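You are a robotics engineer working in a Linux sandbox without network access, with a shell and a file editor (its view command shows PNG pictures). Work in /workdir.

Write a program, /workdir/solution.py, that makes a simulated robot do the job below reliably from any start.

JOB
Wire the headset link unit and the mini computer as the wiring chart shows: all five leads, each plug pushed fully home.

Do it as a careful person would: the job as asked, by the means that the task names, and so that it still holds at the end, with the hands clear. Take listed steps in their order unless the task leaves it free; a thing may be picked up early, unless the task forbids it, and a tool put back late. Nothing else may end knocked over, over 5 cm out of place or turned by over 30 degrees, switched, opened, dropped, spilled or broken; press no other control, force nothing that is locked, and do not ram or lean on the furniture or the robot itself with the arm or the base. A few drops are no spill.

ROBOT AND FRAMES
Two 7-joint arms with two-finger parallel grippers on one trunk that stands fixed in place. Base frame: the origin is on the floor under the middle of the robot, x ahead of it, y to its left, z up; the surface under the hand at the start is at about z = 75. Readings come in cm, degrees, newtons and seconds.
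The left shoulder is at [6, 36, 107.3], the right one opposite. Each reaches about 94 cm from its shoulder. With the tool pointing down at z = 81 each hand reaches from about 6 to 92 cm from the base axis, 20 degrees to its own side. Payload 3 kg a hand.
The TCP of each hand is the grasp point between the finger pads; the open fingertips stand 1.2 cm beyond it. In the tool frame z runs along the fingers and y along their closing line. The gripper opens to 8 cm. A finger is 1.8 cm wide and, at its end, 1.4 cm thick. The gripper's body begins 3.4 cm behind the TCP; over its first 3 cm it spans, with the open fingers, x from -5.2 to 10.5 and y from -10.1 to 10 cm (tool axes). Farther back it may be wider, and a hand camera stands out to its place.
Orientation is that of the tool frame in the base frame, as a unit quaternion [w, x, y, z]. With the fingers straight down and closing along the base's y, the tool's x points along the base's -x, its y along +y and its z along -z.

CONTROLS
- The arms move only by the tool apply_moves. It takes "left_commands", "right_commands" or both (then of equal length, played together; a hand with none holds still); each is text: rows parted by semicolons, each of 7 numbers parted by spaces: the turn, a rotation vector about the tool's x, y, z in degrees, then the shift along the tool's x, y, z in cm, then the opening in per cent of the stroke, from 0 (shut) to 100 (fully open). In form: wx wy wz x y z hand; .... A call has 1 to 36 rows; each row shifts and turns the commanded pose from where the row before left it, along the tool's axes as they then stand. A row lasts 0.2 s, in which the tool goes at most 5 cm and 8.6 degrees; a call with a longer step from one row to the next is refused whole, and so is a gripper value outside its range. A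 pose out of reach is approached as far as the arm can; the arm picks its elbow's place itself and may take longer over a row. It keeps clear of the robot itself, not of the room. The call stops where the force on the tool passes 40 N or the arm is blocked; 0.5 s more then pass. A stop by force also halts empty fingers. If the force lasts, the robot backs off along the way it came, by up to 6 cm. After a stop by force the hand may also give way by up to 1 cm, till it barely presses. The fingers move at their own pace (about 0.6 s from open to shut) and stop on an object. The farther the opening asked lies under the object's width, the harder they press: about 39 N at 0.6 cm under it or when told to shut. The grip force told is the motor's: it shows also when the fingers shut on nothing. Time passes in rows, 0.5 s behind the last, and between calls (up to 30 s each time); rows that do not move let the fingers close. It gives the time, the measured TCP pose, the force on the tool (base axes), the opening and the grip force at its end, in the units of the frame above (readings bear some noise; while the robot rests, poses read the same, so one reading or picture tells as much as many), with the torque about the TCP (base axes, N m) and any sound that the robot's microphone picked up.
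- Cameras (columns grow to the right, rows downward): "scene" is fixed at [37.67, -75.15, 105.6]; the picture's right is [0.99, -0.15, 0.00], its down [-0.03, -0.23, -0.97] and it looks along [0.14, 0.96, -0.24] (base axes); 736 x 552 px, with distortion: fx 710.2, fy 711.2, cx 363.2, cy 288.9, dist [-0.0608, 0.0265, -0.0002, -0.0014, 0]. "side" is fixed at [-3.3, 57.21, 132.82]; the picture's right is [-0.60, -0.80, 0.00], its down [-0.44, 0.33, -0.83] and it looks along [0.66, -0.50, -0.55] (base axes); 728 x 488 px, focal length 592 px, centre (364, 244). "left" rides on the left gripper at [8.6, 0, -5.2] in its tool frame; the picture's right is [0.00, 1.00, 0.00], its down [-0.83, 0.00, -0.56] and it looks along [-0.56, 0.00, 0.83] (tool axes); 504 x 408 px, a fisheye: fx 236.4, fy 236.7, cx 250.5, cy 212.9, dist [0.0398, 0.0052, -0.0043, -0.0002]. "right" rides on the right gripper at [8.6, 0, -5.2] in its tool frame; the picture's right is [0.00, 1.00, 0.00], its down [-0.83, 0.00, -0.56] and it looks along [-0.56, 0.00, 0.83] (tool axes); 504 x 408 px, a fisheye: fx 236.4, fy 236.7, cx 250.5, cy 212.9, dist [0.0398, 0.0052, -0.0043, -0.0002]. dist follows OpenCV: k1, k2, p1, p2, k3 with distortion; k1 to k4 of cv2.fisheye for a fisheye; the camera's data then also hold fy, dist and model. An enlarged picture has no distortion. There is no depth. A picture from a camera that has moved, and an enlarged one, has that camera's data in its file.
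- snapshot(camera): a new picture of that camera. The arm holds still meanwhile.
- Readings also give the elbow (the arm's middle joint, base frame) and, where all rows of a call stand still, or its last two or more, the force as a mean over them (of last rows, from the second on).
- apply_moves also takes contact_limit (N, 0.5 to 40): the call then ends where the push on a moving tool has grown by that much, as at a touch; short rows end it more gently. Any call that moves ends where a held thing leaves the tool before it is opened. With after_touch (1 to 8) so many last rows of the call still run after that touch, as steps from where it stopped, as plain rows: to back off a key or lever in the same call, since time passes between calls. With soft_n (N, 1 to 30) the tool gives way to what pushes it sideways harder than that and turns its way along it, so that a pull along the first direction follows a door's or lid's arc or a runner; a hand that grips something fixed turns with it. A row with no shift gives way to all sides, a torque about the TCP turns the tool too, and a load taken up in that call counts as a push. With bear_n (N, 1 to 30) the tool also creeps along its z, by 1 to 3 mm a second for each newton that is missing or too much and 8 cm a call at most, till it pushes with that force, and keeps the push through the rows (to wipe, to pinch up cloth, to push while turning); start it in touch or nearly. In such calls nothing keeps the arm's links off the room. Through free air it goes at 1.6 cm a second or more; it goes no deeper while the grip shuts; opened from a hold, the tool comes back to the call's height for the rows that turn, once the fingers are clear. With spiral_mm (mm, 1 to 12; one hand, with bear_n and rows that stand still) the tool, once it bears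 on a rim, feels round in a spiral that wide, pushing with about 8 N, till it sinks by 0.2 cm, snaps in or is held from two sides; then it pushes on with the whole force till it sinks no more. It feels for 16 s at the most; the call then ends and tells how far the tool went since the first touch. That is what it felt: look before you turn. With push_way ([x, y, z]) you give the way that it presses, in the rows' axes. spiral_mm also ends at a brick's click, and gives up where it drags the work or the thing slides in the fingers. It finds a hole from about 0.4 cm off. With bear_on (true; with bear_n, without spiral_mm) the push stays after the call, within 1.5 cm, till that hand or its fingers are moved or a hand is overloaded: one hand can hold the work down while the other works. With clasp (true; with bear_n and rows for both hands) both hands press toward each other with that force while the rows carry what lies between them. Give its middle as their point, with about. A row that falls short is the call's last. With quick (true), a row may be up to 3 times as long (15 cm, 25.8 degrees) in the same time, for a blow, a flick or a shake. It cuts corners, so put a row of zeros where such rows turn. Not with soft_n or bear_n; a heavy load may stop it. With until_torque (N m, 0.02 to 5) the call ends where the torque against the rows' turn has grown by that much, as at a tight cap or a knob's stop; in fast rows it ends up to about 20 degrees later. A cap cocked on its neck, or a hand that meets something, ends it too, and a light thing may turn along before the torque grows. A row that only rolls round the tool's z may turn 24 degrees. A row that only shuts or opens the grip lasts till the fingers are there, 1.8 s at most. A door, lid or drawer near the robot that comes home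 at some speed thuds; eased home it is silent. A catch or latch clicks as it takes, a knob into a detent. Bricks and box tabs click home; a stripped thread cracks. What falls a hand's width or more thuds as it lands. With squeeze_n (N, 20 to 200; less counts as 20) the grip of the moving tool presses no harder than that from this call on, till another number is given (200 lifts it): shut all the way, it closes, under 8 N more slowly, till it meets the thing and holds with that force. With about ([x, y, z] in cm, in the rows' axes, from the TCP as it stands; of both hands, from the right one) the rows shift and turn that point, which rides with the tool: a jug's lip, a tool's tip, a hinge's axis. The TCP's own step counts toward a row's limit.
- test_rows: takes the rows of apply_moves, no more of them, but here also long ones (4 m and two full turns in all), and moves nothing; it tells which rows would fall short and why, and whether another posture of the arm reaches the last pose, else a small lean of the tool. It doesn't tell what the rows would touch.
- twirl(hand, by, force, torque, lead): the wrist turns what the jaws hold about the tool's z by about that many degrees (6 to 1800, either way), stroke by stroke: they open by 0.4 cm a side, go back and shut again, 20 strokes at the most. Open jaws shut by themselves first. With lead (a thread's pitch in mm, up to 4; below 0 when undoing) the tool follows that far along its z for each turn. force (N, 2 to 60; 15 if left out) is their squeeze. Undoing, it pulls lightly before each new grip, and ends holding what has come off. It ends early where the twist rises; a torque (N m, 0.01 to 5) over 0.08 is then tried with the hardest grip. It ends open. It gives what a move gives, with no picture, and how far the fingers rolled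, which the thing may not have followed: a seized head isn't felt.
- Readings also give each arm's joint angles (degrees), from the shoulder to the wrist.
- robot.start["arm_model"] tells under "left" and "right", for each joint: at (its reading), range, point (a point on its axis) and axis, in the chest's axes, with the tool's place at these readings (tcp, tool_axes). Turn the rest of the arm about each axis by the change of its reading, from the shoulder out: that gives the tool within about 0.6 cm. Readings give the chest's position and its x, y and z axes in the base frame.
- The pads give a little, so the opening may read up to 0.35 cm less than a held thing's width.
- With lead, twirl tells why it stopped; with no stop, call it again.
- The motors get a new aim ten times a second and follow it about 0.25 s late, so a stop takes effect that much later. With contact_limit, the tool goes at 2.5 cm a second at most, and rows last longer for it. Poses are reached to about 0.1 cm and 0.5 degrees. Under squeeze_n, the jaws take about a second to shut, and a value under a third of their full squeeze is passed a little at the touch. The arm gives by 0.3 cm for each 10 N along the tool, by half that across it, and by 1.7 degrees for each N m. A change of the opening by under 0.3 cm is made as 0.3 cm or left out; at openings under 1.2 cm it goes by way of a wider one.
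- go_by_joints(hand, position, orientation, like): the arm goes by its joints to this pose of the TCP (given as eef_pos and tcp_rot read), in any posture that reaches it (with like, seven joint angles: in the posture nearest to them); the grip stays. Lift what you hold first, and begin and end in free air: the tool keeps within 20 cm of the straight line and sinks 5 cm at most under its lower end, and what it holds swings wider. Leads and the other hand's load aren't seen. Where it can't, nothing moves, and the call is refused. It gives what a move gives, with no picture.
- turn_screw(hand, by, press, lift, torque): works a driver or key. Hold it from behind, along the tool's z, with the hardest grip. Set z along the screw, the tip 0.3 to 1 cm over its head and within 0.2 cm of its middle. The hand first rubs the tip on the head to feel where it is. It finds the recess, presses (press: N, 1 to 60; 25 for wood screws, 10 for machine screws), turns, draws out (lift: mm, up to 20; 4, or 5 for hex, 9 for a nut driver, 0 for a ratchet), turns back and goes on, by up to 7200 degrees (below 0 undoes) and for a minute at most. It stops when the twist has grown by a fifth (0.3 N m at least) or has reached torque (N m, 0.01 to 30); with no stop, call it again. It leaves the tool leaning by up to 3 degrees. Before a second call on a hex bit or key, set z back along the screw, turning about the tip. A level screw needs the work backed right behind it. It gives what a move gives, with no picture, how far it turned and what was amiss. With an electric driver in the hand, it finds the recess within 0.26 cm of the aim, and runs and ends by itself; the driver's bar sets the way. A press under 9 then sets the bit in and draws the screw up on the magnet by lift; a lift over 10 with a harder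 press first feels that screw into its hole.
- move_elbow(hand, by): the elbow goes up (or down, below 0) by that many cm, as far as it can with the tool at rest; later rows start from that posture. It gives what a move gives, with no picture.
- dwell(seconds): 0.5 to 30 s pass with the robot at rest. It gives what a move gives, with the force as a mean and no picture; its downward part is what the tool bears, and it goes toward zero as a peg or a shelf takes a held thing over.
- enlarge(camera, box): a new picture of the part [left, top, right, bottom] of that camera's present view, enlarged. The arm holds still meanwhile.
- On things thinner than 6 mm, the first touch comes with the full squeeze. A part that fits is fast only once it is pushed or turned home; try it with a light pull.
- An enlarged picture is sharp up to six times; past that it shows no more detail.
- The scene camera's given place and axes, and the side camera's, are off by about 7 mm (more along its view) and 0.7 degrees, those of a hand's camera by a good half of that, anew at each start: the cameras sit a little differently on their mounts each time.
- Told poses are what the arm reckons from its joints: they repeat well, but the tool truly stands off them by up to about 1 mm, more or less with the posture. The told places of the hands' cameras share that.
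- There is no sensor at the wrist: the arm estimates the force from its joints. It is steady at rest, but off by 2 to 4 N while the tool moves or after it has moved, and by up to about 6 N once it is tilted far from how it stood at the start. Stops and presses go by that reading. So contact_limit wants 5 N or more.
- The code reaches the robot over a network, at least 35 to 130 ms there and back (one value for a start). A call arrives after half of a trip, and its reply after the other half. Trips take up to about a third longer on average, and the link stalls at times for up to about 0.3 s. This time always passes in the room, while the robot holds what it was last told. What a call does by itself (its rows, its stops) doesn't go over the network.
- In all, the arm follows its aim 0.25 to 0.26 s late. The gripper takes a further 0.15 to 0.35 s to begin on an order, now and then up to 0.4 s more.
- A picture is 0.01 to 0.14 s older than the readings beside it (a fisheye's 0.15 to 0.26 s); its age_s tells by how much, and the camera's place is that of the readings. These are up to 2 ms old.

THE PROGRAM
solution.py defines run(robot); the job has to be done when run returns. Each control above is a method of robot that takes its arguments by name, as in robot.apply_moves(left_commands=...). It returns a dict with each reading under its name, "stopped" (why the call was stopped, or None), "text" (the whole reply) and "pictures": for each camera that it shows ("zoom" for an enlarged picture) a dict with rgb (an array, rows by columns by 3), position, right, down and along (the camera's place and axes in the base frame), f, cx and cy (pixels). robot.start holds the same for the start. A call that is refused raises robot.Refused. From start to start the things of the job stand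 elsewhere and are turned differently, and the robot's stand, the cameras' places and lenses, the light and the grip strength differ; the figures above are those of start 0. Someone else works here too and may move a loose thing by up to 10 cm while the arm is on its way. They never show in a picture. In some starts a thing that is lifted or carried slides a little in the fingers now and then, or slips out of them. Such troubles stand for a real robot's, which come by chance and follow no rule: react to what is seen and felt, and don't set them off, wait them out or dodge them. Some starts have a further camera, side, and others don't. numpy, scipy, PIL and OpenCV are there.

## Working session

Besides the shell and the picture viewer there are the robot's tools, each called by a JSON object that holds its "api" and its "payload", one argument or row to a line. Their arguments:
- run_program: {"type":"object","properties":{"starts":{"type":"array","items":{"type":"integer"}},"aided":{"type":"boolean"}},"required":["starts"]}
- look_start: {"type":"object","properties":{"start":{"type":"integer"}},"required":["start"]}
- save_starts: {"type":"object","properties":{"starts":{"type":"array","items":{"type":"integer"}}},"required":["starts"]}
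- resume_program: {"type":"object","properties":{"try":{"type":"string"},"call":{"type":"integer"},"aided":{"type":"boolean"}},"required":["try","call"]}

Start 0 reads:
time_s: 0.0
left_eef_pos: [55.61, 35.13, 104.99]
left_tcp_rot: [-0.001, 0.0, 1.0, 0.0]
left_wrist_force: [0.0, 0.0, 0.0]
left_moment: [0.0, 0.0, 0.0]
left_grip_width: 8.0
left_grasp_force: 0.0
left_joint angles: [2.0, -7.3, -0.9, 130.3, -0.2, 57.0, 1.1]
left_elbow: [10.1, 35.98, 139.71]
right_eef_pos: [52.12, -11.23, 105.08]
right_tcp_rot: [0.0, -0.001, 1.0, 0.0]
right_wrist_force: [0.0, 0.0, 0.0]
right_moment: [0.0, 0.0, 0.0]
right_grip_width: 8.0
right_grasp_force: 0.0
right_joint angles: [22.6, -2.9, 5.6, 125.1, 0.3, 57.8, 28.0]
right_elbow: [11.8, -32.7, 139.3]
chest position: [-0.0, 0.01, 107.29]
chest axes: [[1.0, 0.0004, 0.0], [-0.0004, 1.0, 0.0], [0.0, 0.0, 1.0]]
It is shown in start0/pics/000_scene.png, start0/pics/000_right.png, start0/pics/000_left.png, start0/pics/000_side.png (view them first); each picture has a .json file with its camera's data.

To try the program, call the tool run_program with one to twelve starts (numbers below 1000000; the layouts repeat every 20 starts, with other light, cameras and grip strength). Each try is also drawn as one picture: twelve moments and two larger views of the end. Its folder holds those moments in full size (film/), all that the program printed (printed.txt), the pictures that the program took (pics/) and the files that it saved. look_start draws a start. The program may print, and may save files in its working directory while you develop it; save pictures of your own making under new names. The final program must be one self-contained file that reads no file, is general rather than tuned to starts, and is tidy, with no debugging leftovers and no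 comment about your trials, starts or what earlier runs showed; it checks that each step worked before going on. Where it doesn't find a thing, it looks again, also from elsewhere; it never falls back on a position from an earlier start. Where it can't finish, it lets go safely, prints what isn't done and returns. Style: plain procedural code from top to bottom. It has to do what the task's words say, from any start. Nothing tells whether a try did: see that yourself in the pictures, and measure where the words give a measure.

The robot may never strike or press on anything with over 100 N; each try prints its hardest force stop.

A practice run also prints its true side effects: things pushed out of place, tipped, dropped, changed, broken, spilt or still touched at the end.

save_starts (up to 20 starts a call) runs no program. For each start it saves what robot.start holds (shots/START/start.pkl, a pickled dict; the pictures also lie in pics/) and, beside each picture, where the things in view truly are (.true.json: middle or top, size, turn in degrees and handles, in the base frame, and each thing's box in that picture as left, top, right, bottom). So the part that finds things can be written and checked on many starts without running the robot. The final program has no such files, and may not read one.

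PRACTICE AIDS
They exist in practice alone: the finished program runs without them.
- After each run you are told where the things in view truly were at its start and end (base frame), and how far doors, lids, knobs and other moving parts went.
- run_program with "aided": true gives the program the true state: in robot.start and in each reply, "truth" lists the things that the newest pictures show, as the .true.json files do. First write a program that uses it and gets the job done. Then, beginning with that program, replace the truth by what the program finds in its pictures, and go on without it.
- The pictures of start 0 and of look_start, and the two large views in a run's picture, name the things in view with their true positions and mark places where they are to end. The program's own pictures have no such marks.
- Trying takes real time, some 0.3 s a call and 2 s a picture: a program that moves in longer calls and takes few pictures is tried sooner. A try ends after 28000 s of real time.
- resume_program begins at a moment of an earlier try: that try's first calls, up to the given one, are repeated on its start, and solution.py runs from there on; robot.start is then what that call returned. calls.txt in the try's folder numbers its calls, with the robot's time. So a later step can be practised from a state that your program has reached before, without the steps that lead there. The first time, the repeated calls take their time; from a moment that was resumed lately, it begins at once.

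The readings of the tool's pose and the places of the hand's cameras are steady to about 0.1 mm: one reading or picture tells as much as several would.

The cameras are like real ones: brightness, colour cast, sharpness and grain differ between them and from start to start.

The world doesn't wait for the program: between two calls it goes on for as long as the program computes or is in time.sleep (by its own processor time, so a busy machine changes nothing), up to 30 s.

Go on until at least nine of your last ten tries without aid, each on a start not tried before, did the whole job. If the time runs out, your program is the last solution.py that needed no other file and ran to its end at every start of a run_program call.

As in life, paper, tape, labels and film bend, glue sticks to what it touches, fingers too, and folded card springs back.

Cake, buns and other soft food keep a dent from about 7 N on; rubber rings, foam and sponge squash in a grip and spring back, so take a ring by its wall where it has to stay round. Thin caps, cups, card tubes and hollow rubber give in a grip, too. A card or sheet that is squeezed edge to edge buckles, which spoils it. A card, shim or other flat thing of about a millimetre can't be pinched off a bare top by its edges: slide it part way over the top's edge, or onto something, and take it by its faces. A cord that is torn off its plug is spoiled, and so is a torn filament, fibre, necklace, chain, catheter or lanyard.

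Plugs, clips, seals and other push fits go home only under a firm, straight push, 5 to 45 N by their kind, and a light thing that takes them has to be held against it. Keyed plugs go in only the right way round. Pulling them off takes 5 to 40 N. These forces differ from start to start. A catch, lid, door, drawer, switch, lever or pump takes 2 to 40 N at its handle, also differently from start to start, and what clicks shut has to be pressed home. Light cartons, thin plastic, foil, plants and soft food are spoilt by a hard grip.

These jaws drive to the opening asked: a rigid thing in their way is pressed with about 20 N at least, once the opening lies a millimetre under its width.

```bash
cd /workdir; ls -laR . | head -60; nproc; free -g; python3 -c "import cv2, numpy, scipy; print(cv2.__version__, numpy.__version__, scipy.__version__)"; pip list 2>/dev/null | head -80
```

```text
.:
total 16
drwxr-xr-x  4 agent agent 4096 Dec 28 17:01 .
drwxr-xr-x 22 root  root  4096 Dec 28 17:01 ..
drwxr-xr-x  2 agent agent 4096 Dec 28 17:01 pics
drwxr-xr-x  3 agent agent 4096 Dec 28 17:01 start0

./pics:
total 8
drwxr-xr-x 2 agent agent 4096 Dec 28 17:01 .
drwxr-xr-x 4 agent agent 4096 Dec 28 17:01 ..

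./start0:
total 12
drwxr-xr-x 3 agent agent 4096 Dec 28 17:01 .
drwxr-xr-x 4 agent agent 4096 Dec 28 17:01 ..
drwxr-xr-x 2 agent agent 4096 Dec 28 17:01 pics

./start0/pics:
total 1736
drwxr-xr-x 2 agent agent   4096 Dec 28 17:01 .
drwxr-xr-x 3 agent agent   4096 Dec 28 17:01 ..
-rw-r--r-- 1 agent agent    265 Jan  1  1970 000_left.json
-rw-r--r-- 1 agent agent 318219 Jan  1  1970 000_left.png
-rw-r--r-- 1 agent agent    273 Jan  1  1970 000_right.json
-rw-r--r-- 1 agent agent 290848 Jan  1  1970 000_right.png
-rw-r--r-- 1 agent agent    274 Jan  1  1970 000_scene.json
-rw-r--r-- 1 agent agent 515315 Jan  1  1970 000_scene.png
-rw-r--r-- 1 agent agent    195 Jan  1  1970 000_side.json
-rw-r--r-- 1 agent agent 621191 Jan  1  1970 000_side.png
2
               total        used        free      shared  buff/cache   available
Mem:               3           0           3           0           0           3
Swap:              0           0           0
4.12.0 2.3.5 1.16.1
```

View /workdir/start0/pics/000_scene.png

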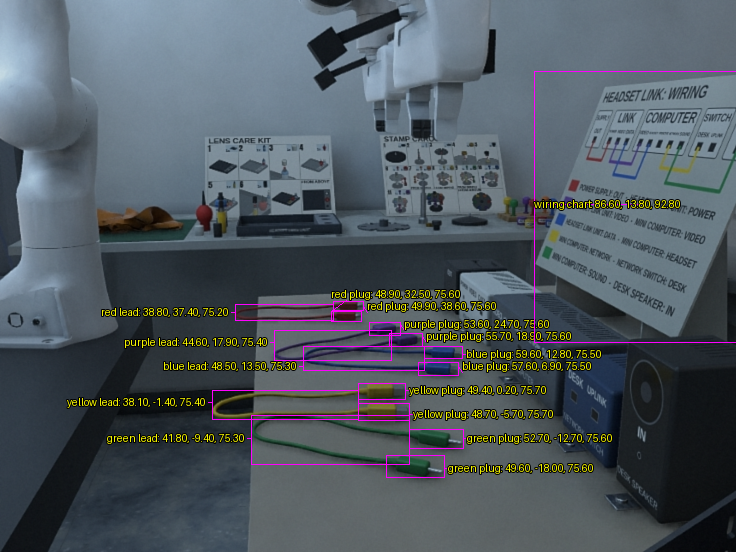

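View /workdir/start0/pics/000_right.png

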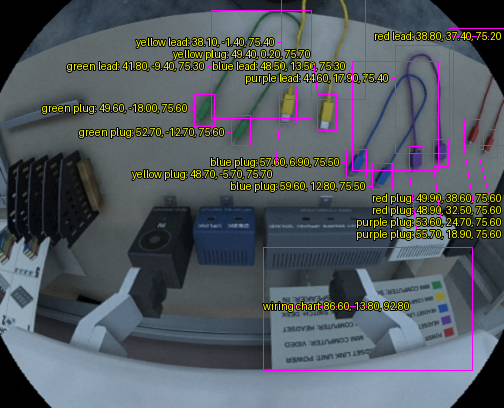

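View /workdir/start0/pics/000_left.png

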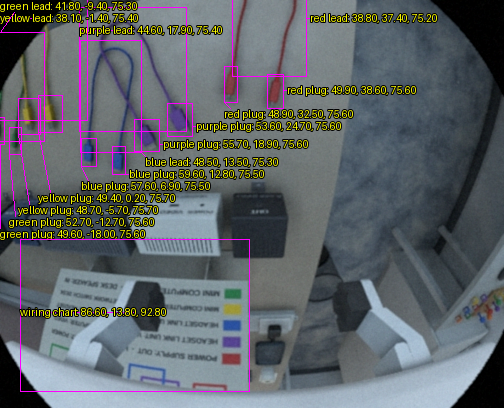

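View /workdir/start0/pics/000_side.png

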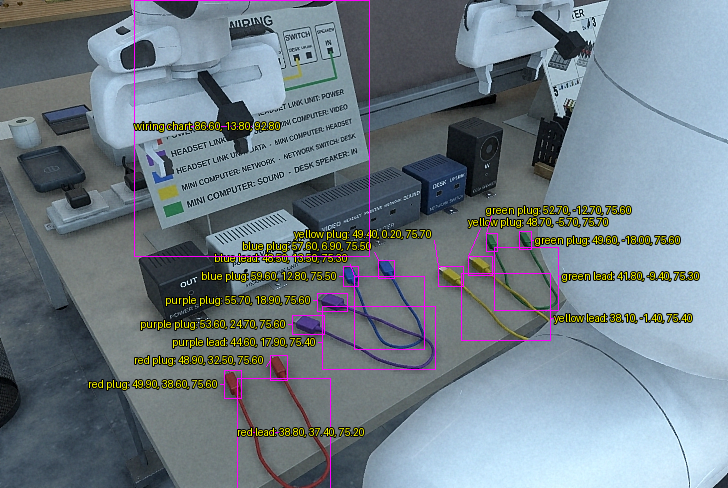

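{"api": "save_starts", "payload": {
  "starts": [0,1,2,3,4,5,6,7,8,9,10,11,12,13,14,15,16,17,18,19]
}}

```text
shots/0: start.pkl, pics/000_scene.true.json, pics/000_right.true.json, pics/000_left.true.json, pics/000_side.true.json
shots/1: start.pkl, pics/000_scene.true.json, pics/000_right.true.json, pics/000_left.true.json, pics/000_side.true.json
shots/2: start.pkl, pics/000_scene.true.json, pics/000_right.true.json, pics/000_left.true.json, pics/000_side.true.json
shots/3: start.pkl, pics/000_scene.true.json, pics/000_right.true.json, pics/000_left.true.json, pics/000_side.true.json
shots/4: start.pkl, pics/000_scene.true.json, pics/000_right.true.json, pics/000_left.true.json, pics/000_side.true.json
shots/5: start.pkl, pics/000_scene.true.json, pics/000_right.true.json, pics/000_left.true.json, pics/000_side.true.json
shots/6: start.pkl, pics/000_scene.true.json, pics/000_right.true.json, pics/000_left.true.json, pics/000_side.true.json
shots/7: start.pkl, pics/000_scene.true.json, pics/000_right.true.json, pics/000_left.true.json, pics/000_side.true.json
shots/8: start.pkl, pics/000_scene.true.json, pics/000_right.true.json, pics/000_left.true.json, pics/000_side.true.json
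shots/9: start.pkl, pics/000_scene.true.json, pics/000_right.true.json, pics/000_left.true.json, pics/000_side.true.json
shots/10: start.pkl, pics/000_scene.true.json, pics/000_right.true.json, pics/000_left.true.json, pics/000_side.true.json
shots/11: start.pkl, pics/000_scene.true.json, pics/000_right.true.json, pics/000_left.true.json, pics/000_side.true.json
shots/12: start.pkl, pics/000_scene.true.json, pics/000_right.true.json, pics/000_left.true.json, pics/000_side.true.json
shots/13: start.pkl, pics/000_scene.true.json, pics/000_right.true.json, pics/000_left.true.json, pics/000_side.true.json
shots/14: start.pkl, pics/000_scene.true.json, pics/000_right.true.json, pics/000_left.true.json, pics/000_side.true.json
shots/15: start.pkl, pics/000_scene.true.json, pics/000_right.true.json, pics/000_left.true.json, pics/000_side.true.json
shots/16: start.pkl, pics/000_scene.true.json, pics/000_right.true.json, pics/000_left.true.json, pics/000_side.true.json
shots/17: start.pkl, pics/000_scene.true.json, pics/000_right.true.json, pics/000_left.true.json, pics/000_side.true.json
shots/18: start.pkl, pics/000_scene.true.json, pics/000_right.true.json, pics/000_left.true.json, pics/000_side.true.json
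shots/19: start.pkl, pics/000_scene.true.json, pics/000_right.true.json, pics/000_left.true.json, pics/000_side.true.json
```

```bash
cd /workdir; cat start0/pics/*.json; echo; ls -R shots | head -40
```

```text
{"position": [47.0, 35.12, 110.16], "right": [0.0006, 1.0, 0.0003], "down": [0.8264, -0.0007, 0.563], "along": [0.563, -0.0, -0.8264], "f": 236.4, "cx": 250.5, "cy": 212.9, "fy": 236.7, "dist": [0.0398, 0.0052, -0.0043, -0.0002], "model": "fisheye", "age_s": 0.217}{"position": [43.45, -11.27, 110.33], "right": [-0.0004, 1.0, -0.0005], "down": [0.8254, 0.0006, 0.5646], "along": [0.5646, -0.0001, -0.8254], "f": 236.4, "cx": 250.5, "cy": 212.9, "fy": 236.7, "dist": [0.0398, 0.0052, -0.0043, -0.0002], "model": "fisheye", "age_s": 0.198}{"position": [37.67, -75.15, 105.6], "right": [0.9893, -0.146, 0.0], "down": [-0.0344, -0.233, -0.9719], "along": [0.1419, 0.9614, -0.2356], "f": 710.2, "cx": 363.2, "cy": 288.9, "fy": 711.2, "dist": [-0.0608, 0.0265, -0.0002, -0.0014, 0], "model": "radial", "age_s": 0.039}{"position": [-3.3, 57.21, 132.82], "right": [-0.6043, -0.7968, 0.0], "down": [-0.4409, 0.3344, -0.833], "along": [0.6637, -0.5033, -0.5533], "f": 592.0, "cx": 364.0, "cy": 244.0, "age_s": 0.047}
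shots:
0
1
10
11
12
13
14
15
16
17
18
19
2
3
4
5
6
7
8
9

shots/0:
pics
start.pkl

shots/0/pics:
000_left.json
000_left.png
000_left.true.json
000_right.json
000_right.png
000_right.true.json
000_scene.json
000_scene.png
000_scene.true.json
000_side.json
000_side.png
000_side.true.json
```

```bash
cd /workdir; cat shots/0/pics/000_side.true.json; echo; python3 -c "
import pickle
d=pickle.load(open('shots/0/start.pkl','rb'))
for k,v in d.items():
    if k=='pictures':
        for c,p in v.items(): print(c,{kk:(vv if kk!='rgb' else vv.shape) for kk,vv in p.items()})
    else: print(k,repr(v))
"
```

```text
{"time_s": 0.0, "things": [{"name": "red lead", "centre": [38.8, 37.4, 75.2], "corners": [[32.1, 36.0, 75.1], [46.6, 32.9, 75.6], [47.7, 39.0, 75.6], [32.7, 40.5, 75.2]], "top_z": 75.6, "box": [237, 378, 330, 488]}, {"name": "red plug", "centre": [49.9, 38.6, 75.6], "size": [1.3, 1.3, 5.0], "yaw": -100.0, "tilt": 90, "foot_top_z": [75.0, 76.3], "box": [224, 370, 241, 398]}, {"name": "red plug", "centre": [48.9, 32.5, 75.6], "size": [1.3, 1.3, 5.0], "yaw": -100.0, "tilt": 90, "foot_top_z": [75.0, 76.3], "box": [270, 355, 287, 380]}, {"name": "purple lead", "centre": [44.6, 17.9, 75.4], "corners": [[37.7, 17.1, 75.2], [39.5, 13.4, 75.5], [53.6, 18.1, 75.7], [51.6, 23.8, 75.6]], "top_z": 75.7, "box": [322, 306, 435, 369]}, {"name": "purple plug", "centre": [53.6, 24.7, 75.6], "size": [2.1, 1.2, 4.9], "yaw": -67.0, "tilt": 90, "foot_top_z": [75.0, 76.2], "box": [292, 315, 324, 334]}, {"name": "purple plug", "centre": [55.7, 18.9, 75.6], "size": [2.1, 1.2, 4.9], "yaw": -69.0, "tilt": 88, "foot_top_z": [75.0, 76.3], "box": [317, 293, 347, 311]}, {"name": "blue lead", "centre": [48.5, 13.5, 75.3], "corners": [[41.7, 13.4, 75.2], [55.4, 7.6, 75.5], [57.5, 13.5, 75.5], [43.5, 17.8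, 75.2]], "top_z": 75.5, "box": [354, 276, 424, 349]}, {"name": "blue plug", "centre": [59.6, 12.8, 75.5], "size": [1.8, 1.1, 4.9], "yaw": -109.0, "tilt": 90, "foot_top_z": [75.0, 76.1], "box": [343, 266, 358, 286]}, {"name": "blue plug", "centre": [57.6, 6.9, 75.5], "size": [1.8, 1.1, 4.9], "yaw": -109.0, "tilt": 90, "foot_top_z": [75.0, 76.1], "box": [378, 260, 394, 278]}, {"name": "yellow lead", "centre": [38.1, -1.4, 75.4], "corners": [[31.4, -3.1, 75.2], [46.2, -5.4, 75.8], [47.0, 0.4, 75.7], [31.8, 1.0, 75.1]], "top_z": 75.8, "box": [461, 273, 550, 340]}, {"name": "yellow plug", "centre": [49.4, 0.2, 75.7], "size": [1.6, 1.4, 5.3], "yaw": -94.0, "tilt": 90, "foot_top_z": [75.0, 76.4], "box": [438, 266, 463, 286]}, {"name": "yellow plug", "centre": [48.7, -5.7, 75.7], "size": [1.6, 1.4, 5.3], "yaw": -98.0, "tilt": 89, "foot_top_z": [75.0, 76.5], "box": [468, 256, 492, 275]}, {"name": "green lead", "centre": [41.8, -9.4, 75.3], "corners": [[35.2, -8.2, 75.2], [47.4, -16.7, 75.6], [50.6, -11.4, 75.6], [37.4, -4.3, 75.2]], "top_z": 75.6, "box": [494, 247, 558, 310]}, {"name": "green plug", "centre": [52.7, -12.7, 75.6], "size": [1.2, 1.2, 5.4], "yaw": -121.0, "tilt": 90, "foot_top_z": [75.0, 76.2], "box": [486, 233, 497, 251]}, {"name": "green plug", "centre": [49.6, -18.0, 75.6], "size": [1.2, 1.2, 5.4], "yaw": -123.0, "tilt": 90, "foot_top_z": [75.0, 76.2], "box": [519, 231, 531, 249]}, {"name": "wiring chart", "centre": [86.6, 13.8, 92.8], "size": [42.0, 13.5, 35.7], "yaw": -90.0, "tilt": 0, "foot_top_z": [75.0, 110.7], "box": [134, 0, 369, 256]}]}
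stopped None
text 'time_s: 0.0\nleft_eef_pos: [55.61, 35.13, 104.99]\nleft_tcp_rot: [-0.001, 0.0, 1.0, 0.0]\nleft_wrist_force: [0.0, 0.0, 0.0]\nleft_moment: [0.0, 0.0, 0.0]\nleft_grip_width: 8.0\nleft_grasp_force: 0.0\nleft_joint angles: [2.0, -7.3, -0.9, 130.3, -0.2, 57.0, 1.1]\nleft_elbow: [10.1, 35.98, 139.71]\nright_eef_pos: [52.12, -11.23, 105.08]\nright_tcp_rot: [0.0, -0.001, 1.0, 0.0]\nright_wrist_force: [0.0, 0.0, 0.0]\nright_moment: [0.0, 0.0, 0.0]\nright_grip_width: 8.0\nright_grasp_force: 0.0\nright_joint angles: [22.6, -2.9, 5.6, 125.1, 0.3, 57.8, 28.0]\nright_elbow: [11.8, -32.7, 139.3]\nchest position: [-0.0, 0.01, 107.29]\nchest axes: [[1.0, 0.0004, 0.0], [-0.0004, 1.0, 0.0], [0.0, 0.0, 1.0]]'
time_s 0.0
left_eef_pos [55.61, 35.13, 104.99]
left_tcp_rot [-0.001, 0.0, 1.0, 0.0]
left_wrist_force [0.0, 0.0, 0.0]
left_moment [0.0, 0.0, 0.0]
left_grip_width 8.0
left_grasp_force 0.0
left_joint angles [2.0, -7.3, -0.9, 130.3, -0.2, 57.0, 1.1]
left_elbow [10.1, 35.98, 139.71]
right_eef_pos [52.12, -11.23, 105.08]
right_tcp_rot [0.0, -0.001, 1.0, 0.0]
right_wrist_force [0.0, 0.0, 0.0]
right_moment [0.0, 0.0, 0.0]
right_grip_width 8.0
right_grasp_force 0.0
right_joint angles [22.6, -2.9, 5.6, 125.1, 0.3, 57.8, 28.0]
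right_elbow [11.8, -32.7, 139.3]
chest position [-0.0, 0.01, 107.29]
chest axes [[1.0, 0.0004, 0.0], [-0.0004, 1.0, 0.0], [0.0, 0.0, 1.0]]
scene {'position': array([ 37.67, -75.15, 105.6 ]), 'right': array([ 0.9893, -0.146 ,  0.    ]), 'down': array([-0.0344, -0.233 , -0.9719]), 'along': array([ 0.1419,  0.9614, -0.2356]), 'f': 710.2, 'cx': 363.2, 'cy': 288.9, 'fy': 711.2, 'dist': array([-0.0608,  0.0265, -0.0002, -0.0014,  0.    ]), 'model': 'radial', 'age_s': 0.039, 'rgb': (552, 736, 3)}
right {'position': array([ 43.45, -11.27, 110.33]), 'right': array([-4.e-04,  1.e+00, -5.e-04]), 'down': array([8.254e-01, 6.000e-04, 5.646e-01]), 'along': array([ 5.646e-01, -1.000e-04, -8.254e-01]), 'f': 236.4, 'cx': 250.5, 'cy': 212.9, 'fy': 236.7, 'dist': array([ 0.0398,  0.0052, -0.0043, -0.0002]), 'model': 'fisheye', 'age_s': 0.198, 'rgb': (408, 504, 3)}
left {'position': array([ 47.  ,  35.12, 110.16]), 'right': array([6.e-04, 1.e+00, 3.e-04]), 'down': array([ 8.264e-01, -7.000e-04,  5.630e-01]), 'along': array([ 0.563 , -0.    , -0.8264]), 'f': 236.4, 'cx': 250.5, 'cy': 212.9, 'fy': 236.7, 'dist': array([ 0.0398,  0.0052, -0.0043, -0.0002]), 'model': 'fisheye', 'age_s': 0.217, 'rgb': (408, 504, 3)}
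side {'position': array([ -3.3 ,  57.21, 132.82]), 'right': array([-0.6043, -0.7968,  0.    ]), 'down': array([-0.4409,  0.3344, -0.833 ]), 'along': array([ 0.6637, -0.5033, -0.5533]), 'f': 592.0, 'cx': 364.0, 'cy': 244.0, 'age_s': 0.047, 'rgb': (488, 728, 3)}
arm_model {'left': {'at': [1.98, -7.31, -0.92, 130.32, -0.15, 57.04, 1.13], 'range': [[-164.0, 164.0], [-99.0, 99.0], [-164.0, 164.0], [6.0, 174.0], [-164.0, 164.0], [-33.0, 179.0], [-209.0, 119.0]], 'point': [[6.0, 36.0, 0.0], [6.0, 36.0, 0.0], [1.98, 36.14, 31.34], [10.16, 35.99, 32.39], [46.85, 35.28, 18.39], [46.85, 35.28, 18.39], [55.64, 35.1, 7.68]], 'axis': [[0.0, 0.0, -1.0], [0.0346, 0.9994, 0.0], [0.1272, -0.0044, -0.9919], [0.0186, 0.9998, -0.002], [-0.8384, 0.0168, 0.5448], [0.0201, 0.9998, 0.0002], [0.0009, -0.0002, 1.0]], 'slides': [False, False, False, False, False, False, False], 'tcp': [55.63, 35.1, -2.32], 'tool_axes': [[-1.0, 0.0004, 0.0009], [0.0004, 1.0, 0.0002], [-0.0009, 0.0002, -1.0]]}, 'right': {'at': [22.64, -2.92, 5.55, 125.13, 0.27, 57.76, 28.0], 'range': [[-164.0, 164.0], [-99.0, 99.0], [-164.0, 164.0], [6.0, 174.0], [-164.0, 164.0], [-33.0, 179.0], [-209.0, 119.0]], 'point': [[6.0, -36.0, 0.0], [6.0, -36.0, 0.0], [4.52, -36.62, 31.56], [11.78, -32.73, 31.98], [44.32, -15.36, 18.48], [44.32, -15.36, 18.48], [52.09, -11.24, 7.78]], 'axis': [[0.0, 0.0, 1.0], [-0.3849, 0.923, 0.0], [-0.047, -0.0196, 0.9987], [-0.4723, 0.8814, -0.0049], [0.7469, 0.3972, -0.5333], [-0.47, 0.8826, -0.0009], [0.0006, -0.0007, -1.0]], 'slides': [False, False, False, False, False, False, False], 'tcp': [52.1, -11.24, -2.22], 'tool_axes': [[-1.0, -0.0006, -0.0006], [-0.0006, 1.0, -0.0007], [0.0006, -0.0007, -1.0]]}}
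```

```bash
cd /workdir; mkdir -p v; cat > mont.py <<'E'
import sys, cv2, numpy as np
def mont(files, out, cols, scale=1.0, labels=None):
    ims=[cv2.imread(f) if isinstance(f,str) else f for f in files]
    h=max(i.shape[0] for i in ims); w=max(i.shape[1] for i in ims)
    rows=(len(ims)+cols-1)//cols
    M=np.zeros((rows*h,cols*w,3),np.uint8)
    for k,i in enumerate(ims):
        i=i.copy()
        if labels: cv2.putText(i,str(labels[k]),(4,18),0,0.6,(0,255,255),2)
        M[k//cols*h:k//cols*h+i.shape[0],k%cols*w:k%cols*w+i.shape[1]]=i
    if scale!=1: M=cv2.resize(M,None,fx=scale,fy=scale,interpolation=cv2.INTER_AREA if scale<1 else cv2.INTER_CUBIC)
    cv2.imwrite(out,M)
if __name__=='__main__':
    out=sys.argv[1]; cols=int(sys.argv[2]); sc=float(sys.argv[3]); fs=sys.argv[4:]
    mont(fs,out,cols,sc,[f.split('/')[-1][:-4] for f in fs])
E
python3 -c "
from mont import *
mont([f'shots/{i}/pics/000_side.png' for i in range(1,7)],'v/a.png',2,1,list(range(1,7)))
mont([f'shots/{i}/pics/000_scene.png' for i in range(1,7)],'v/b.png',2,1,list(range(1,7)))
"
```

```text
(no output)
```

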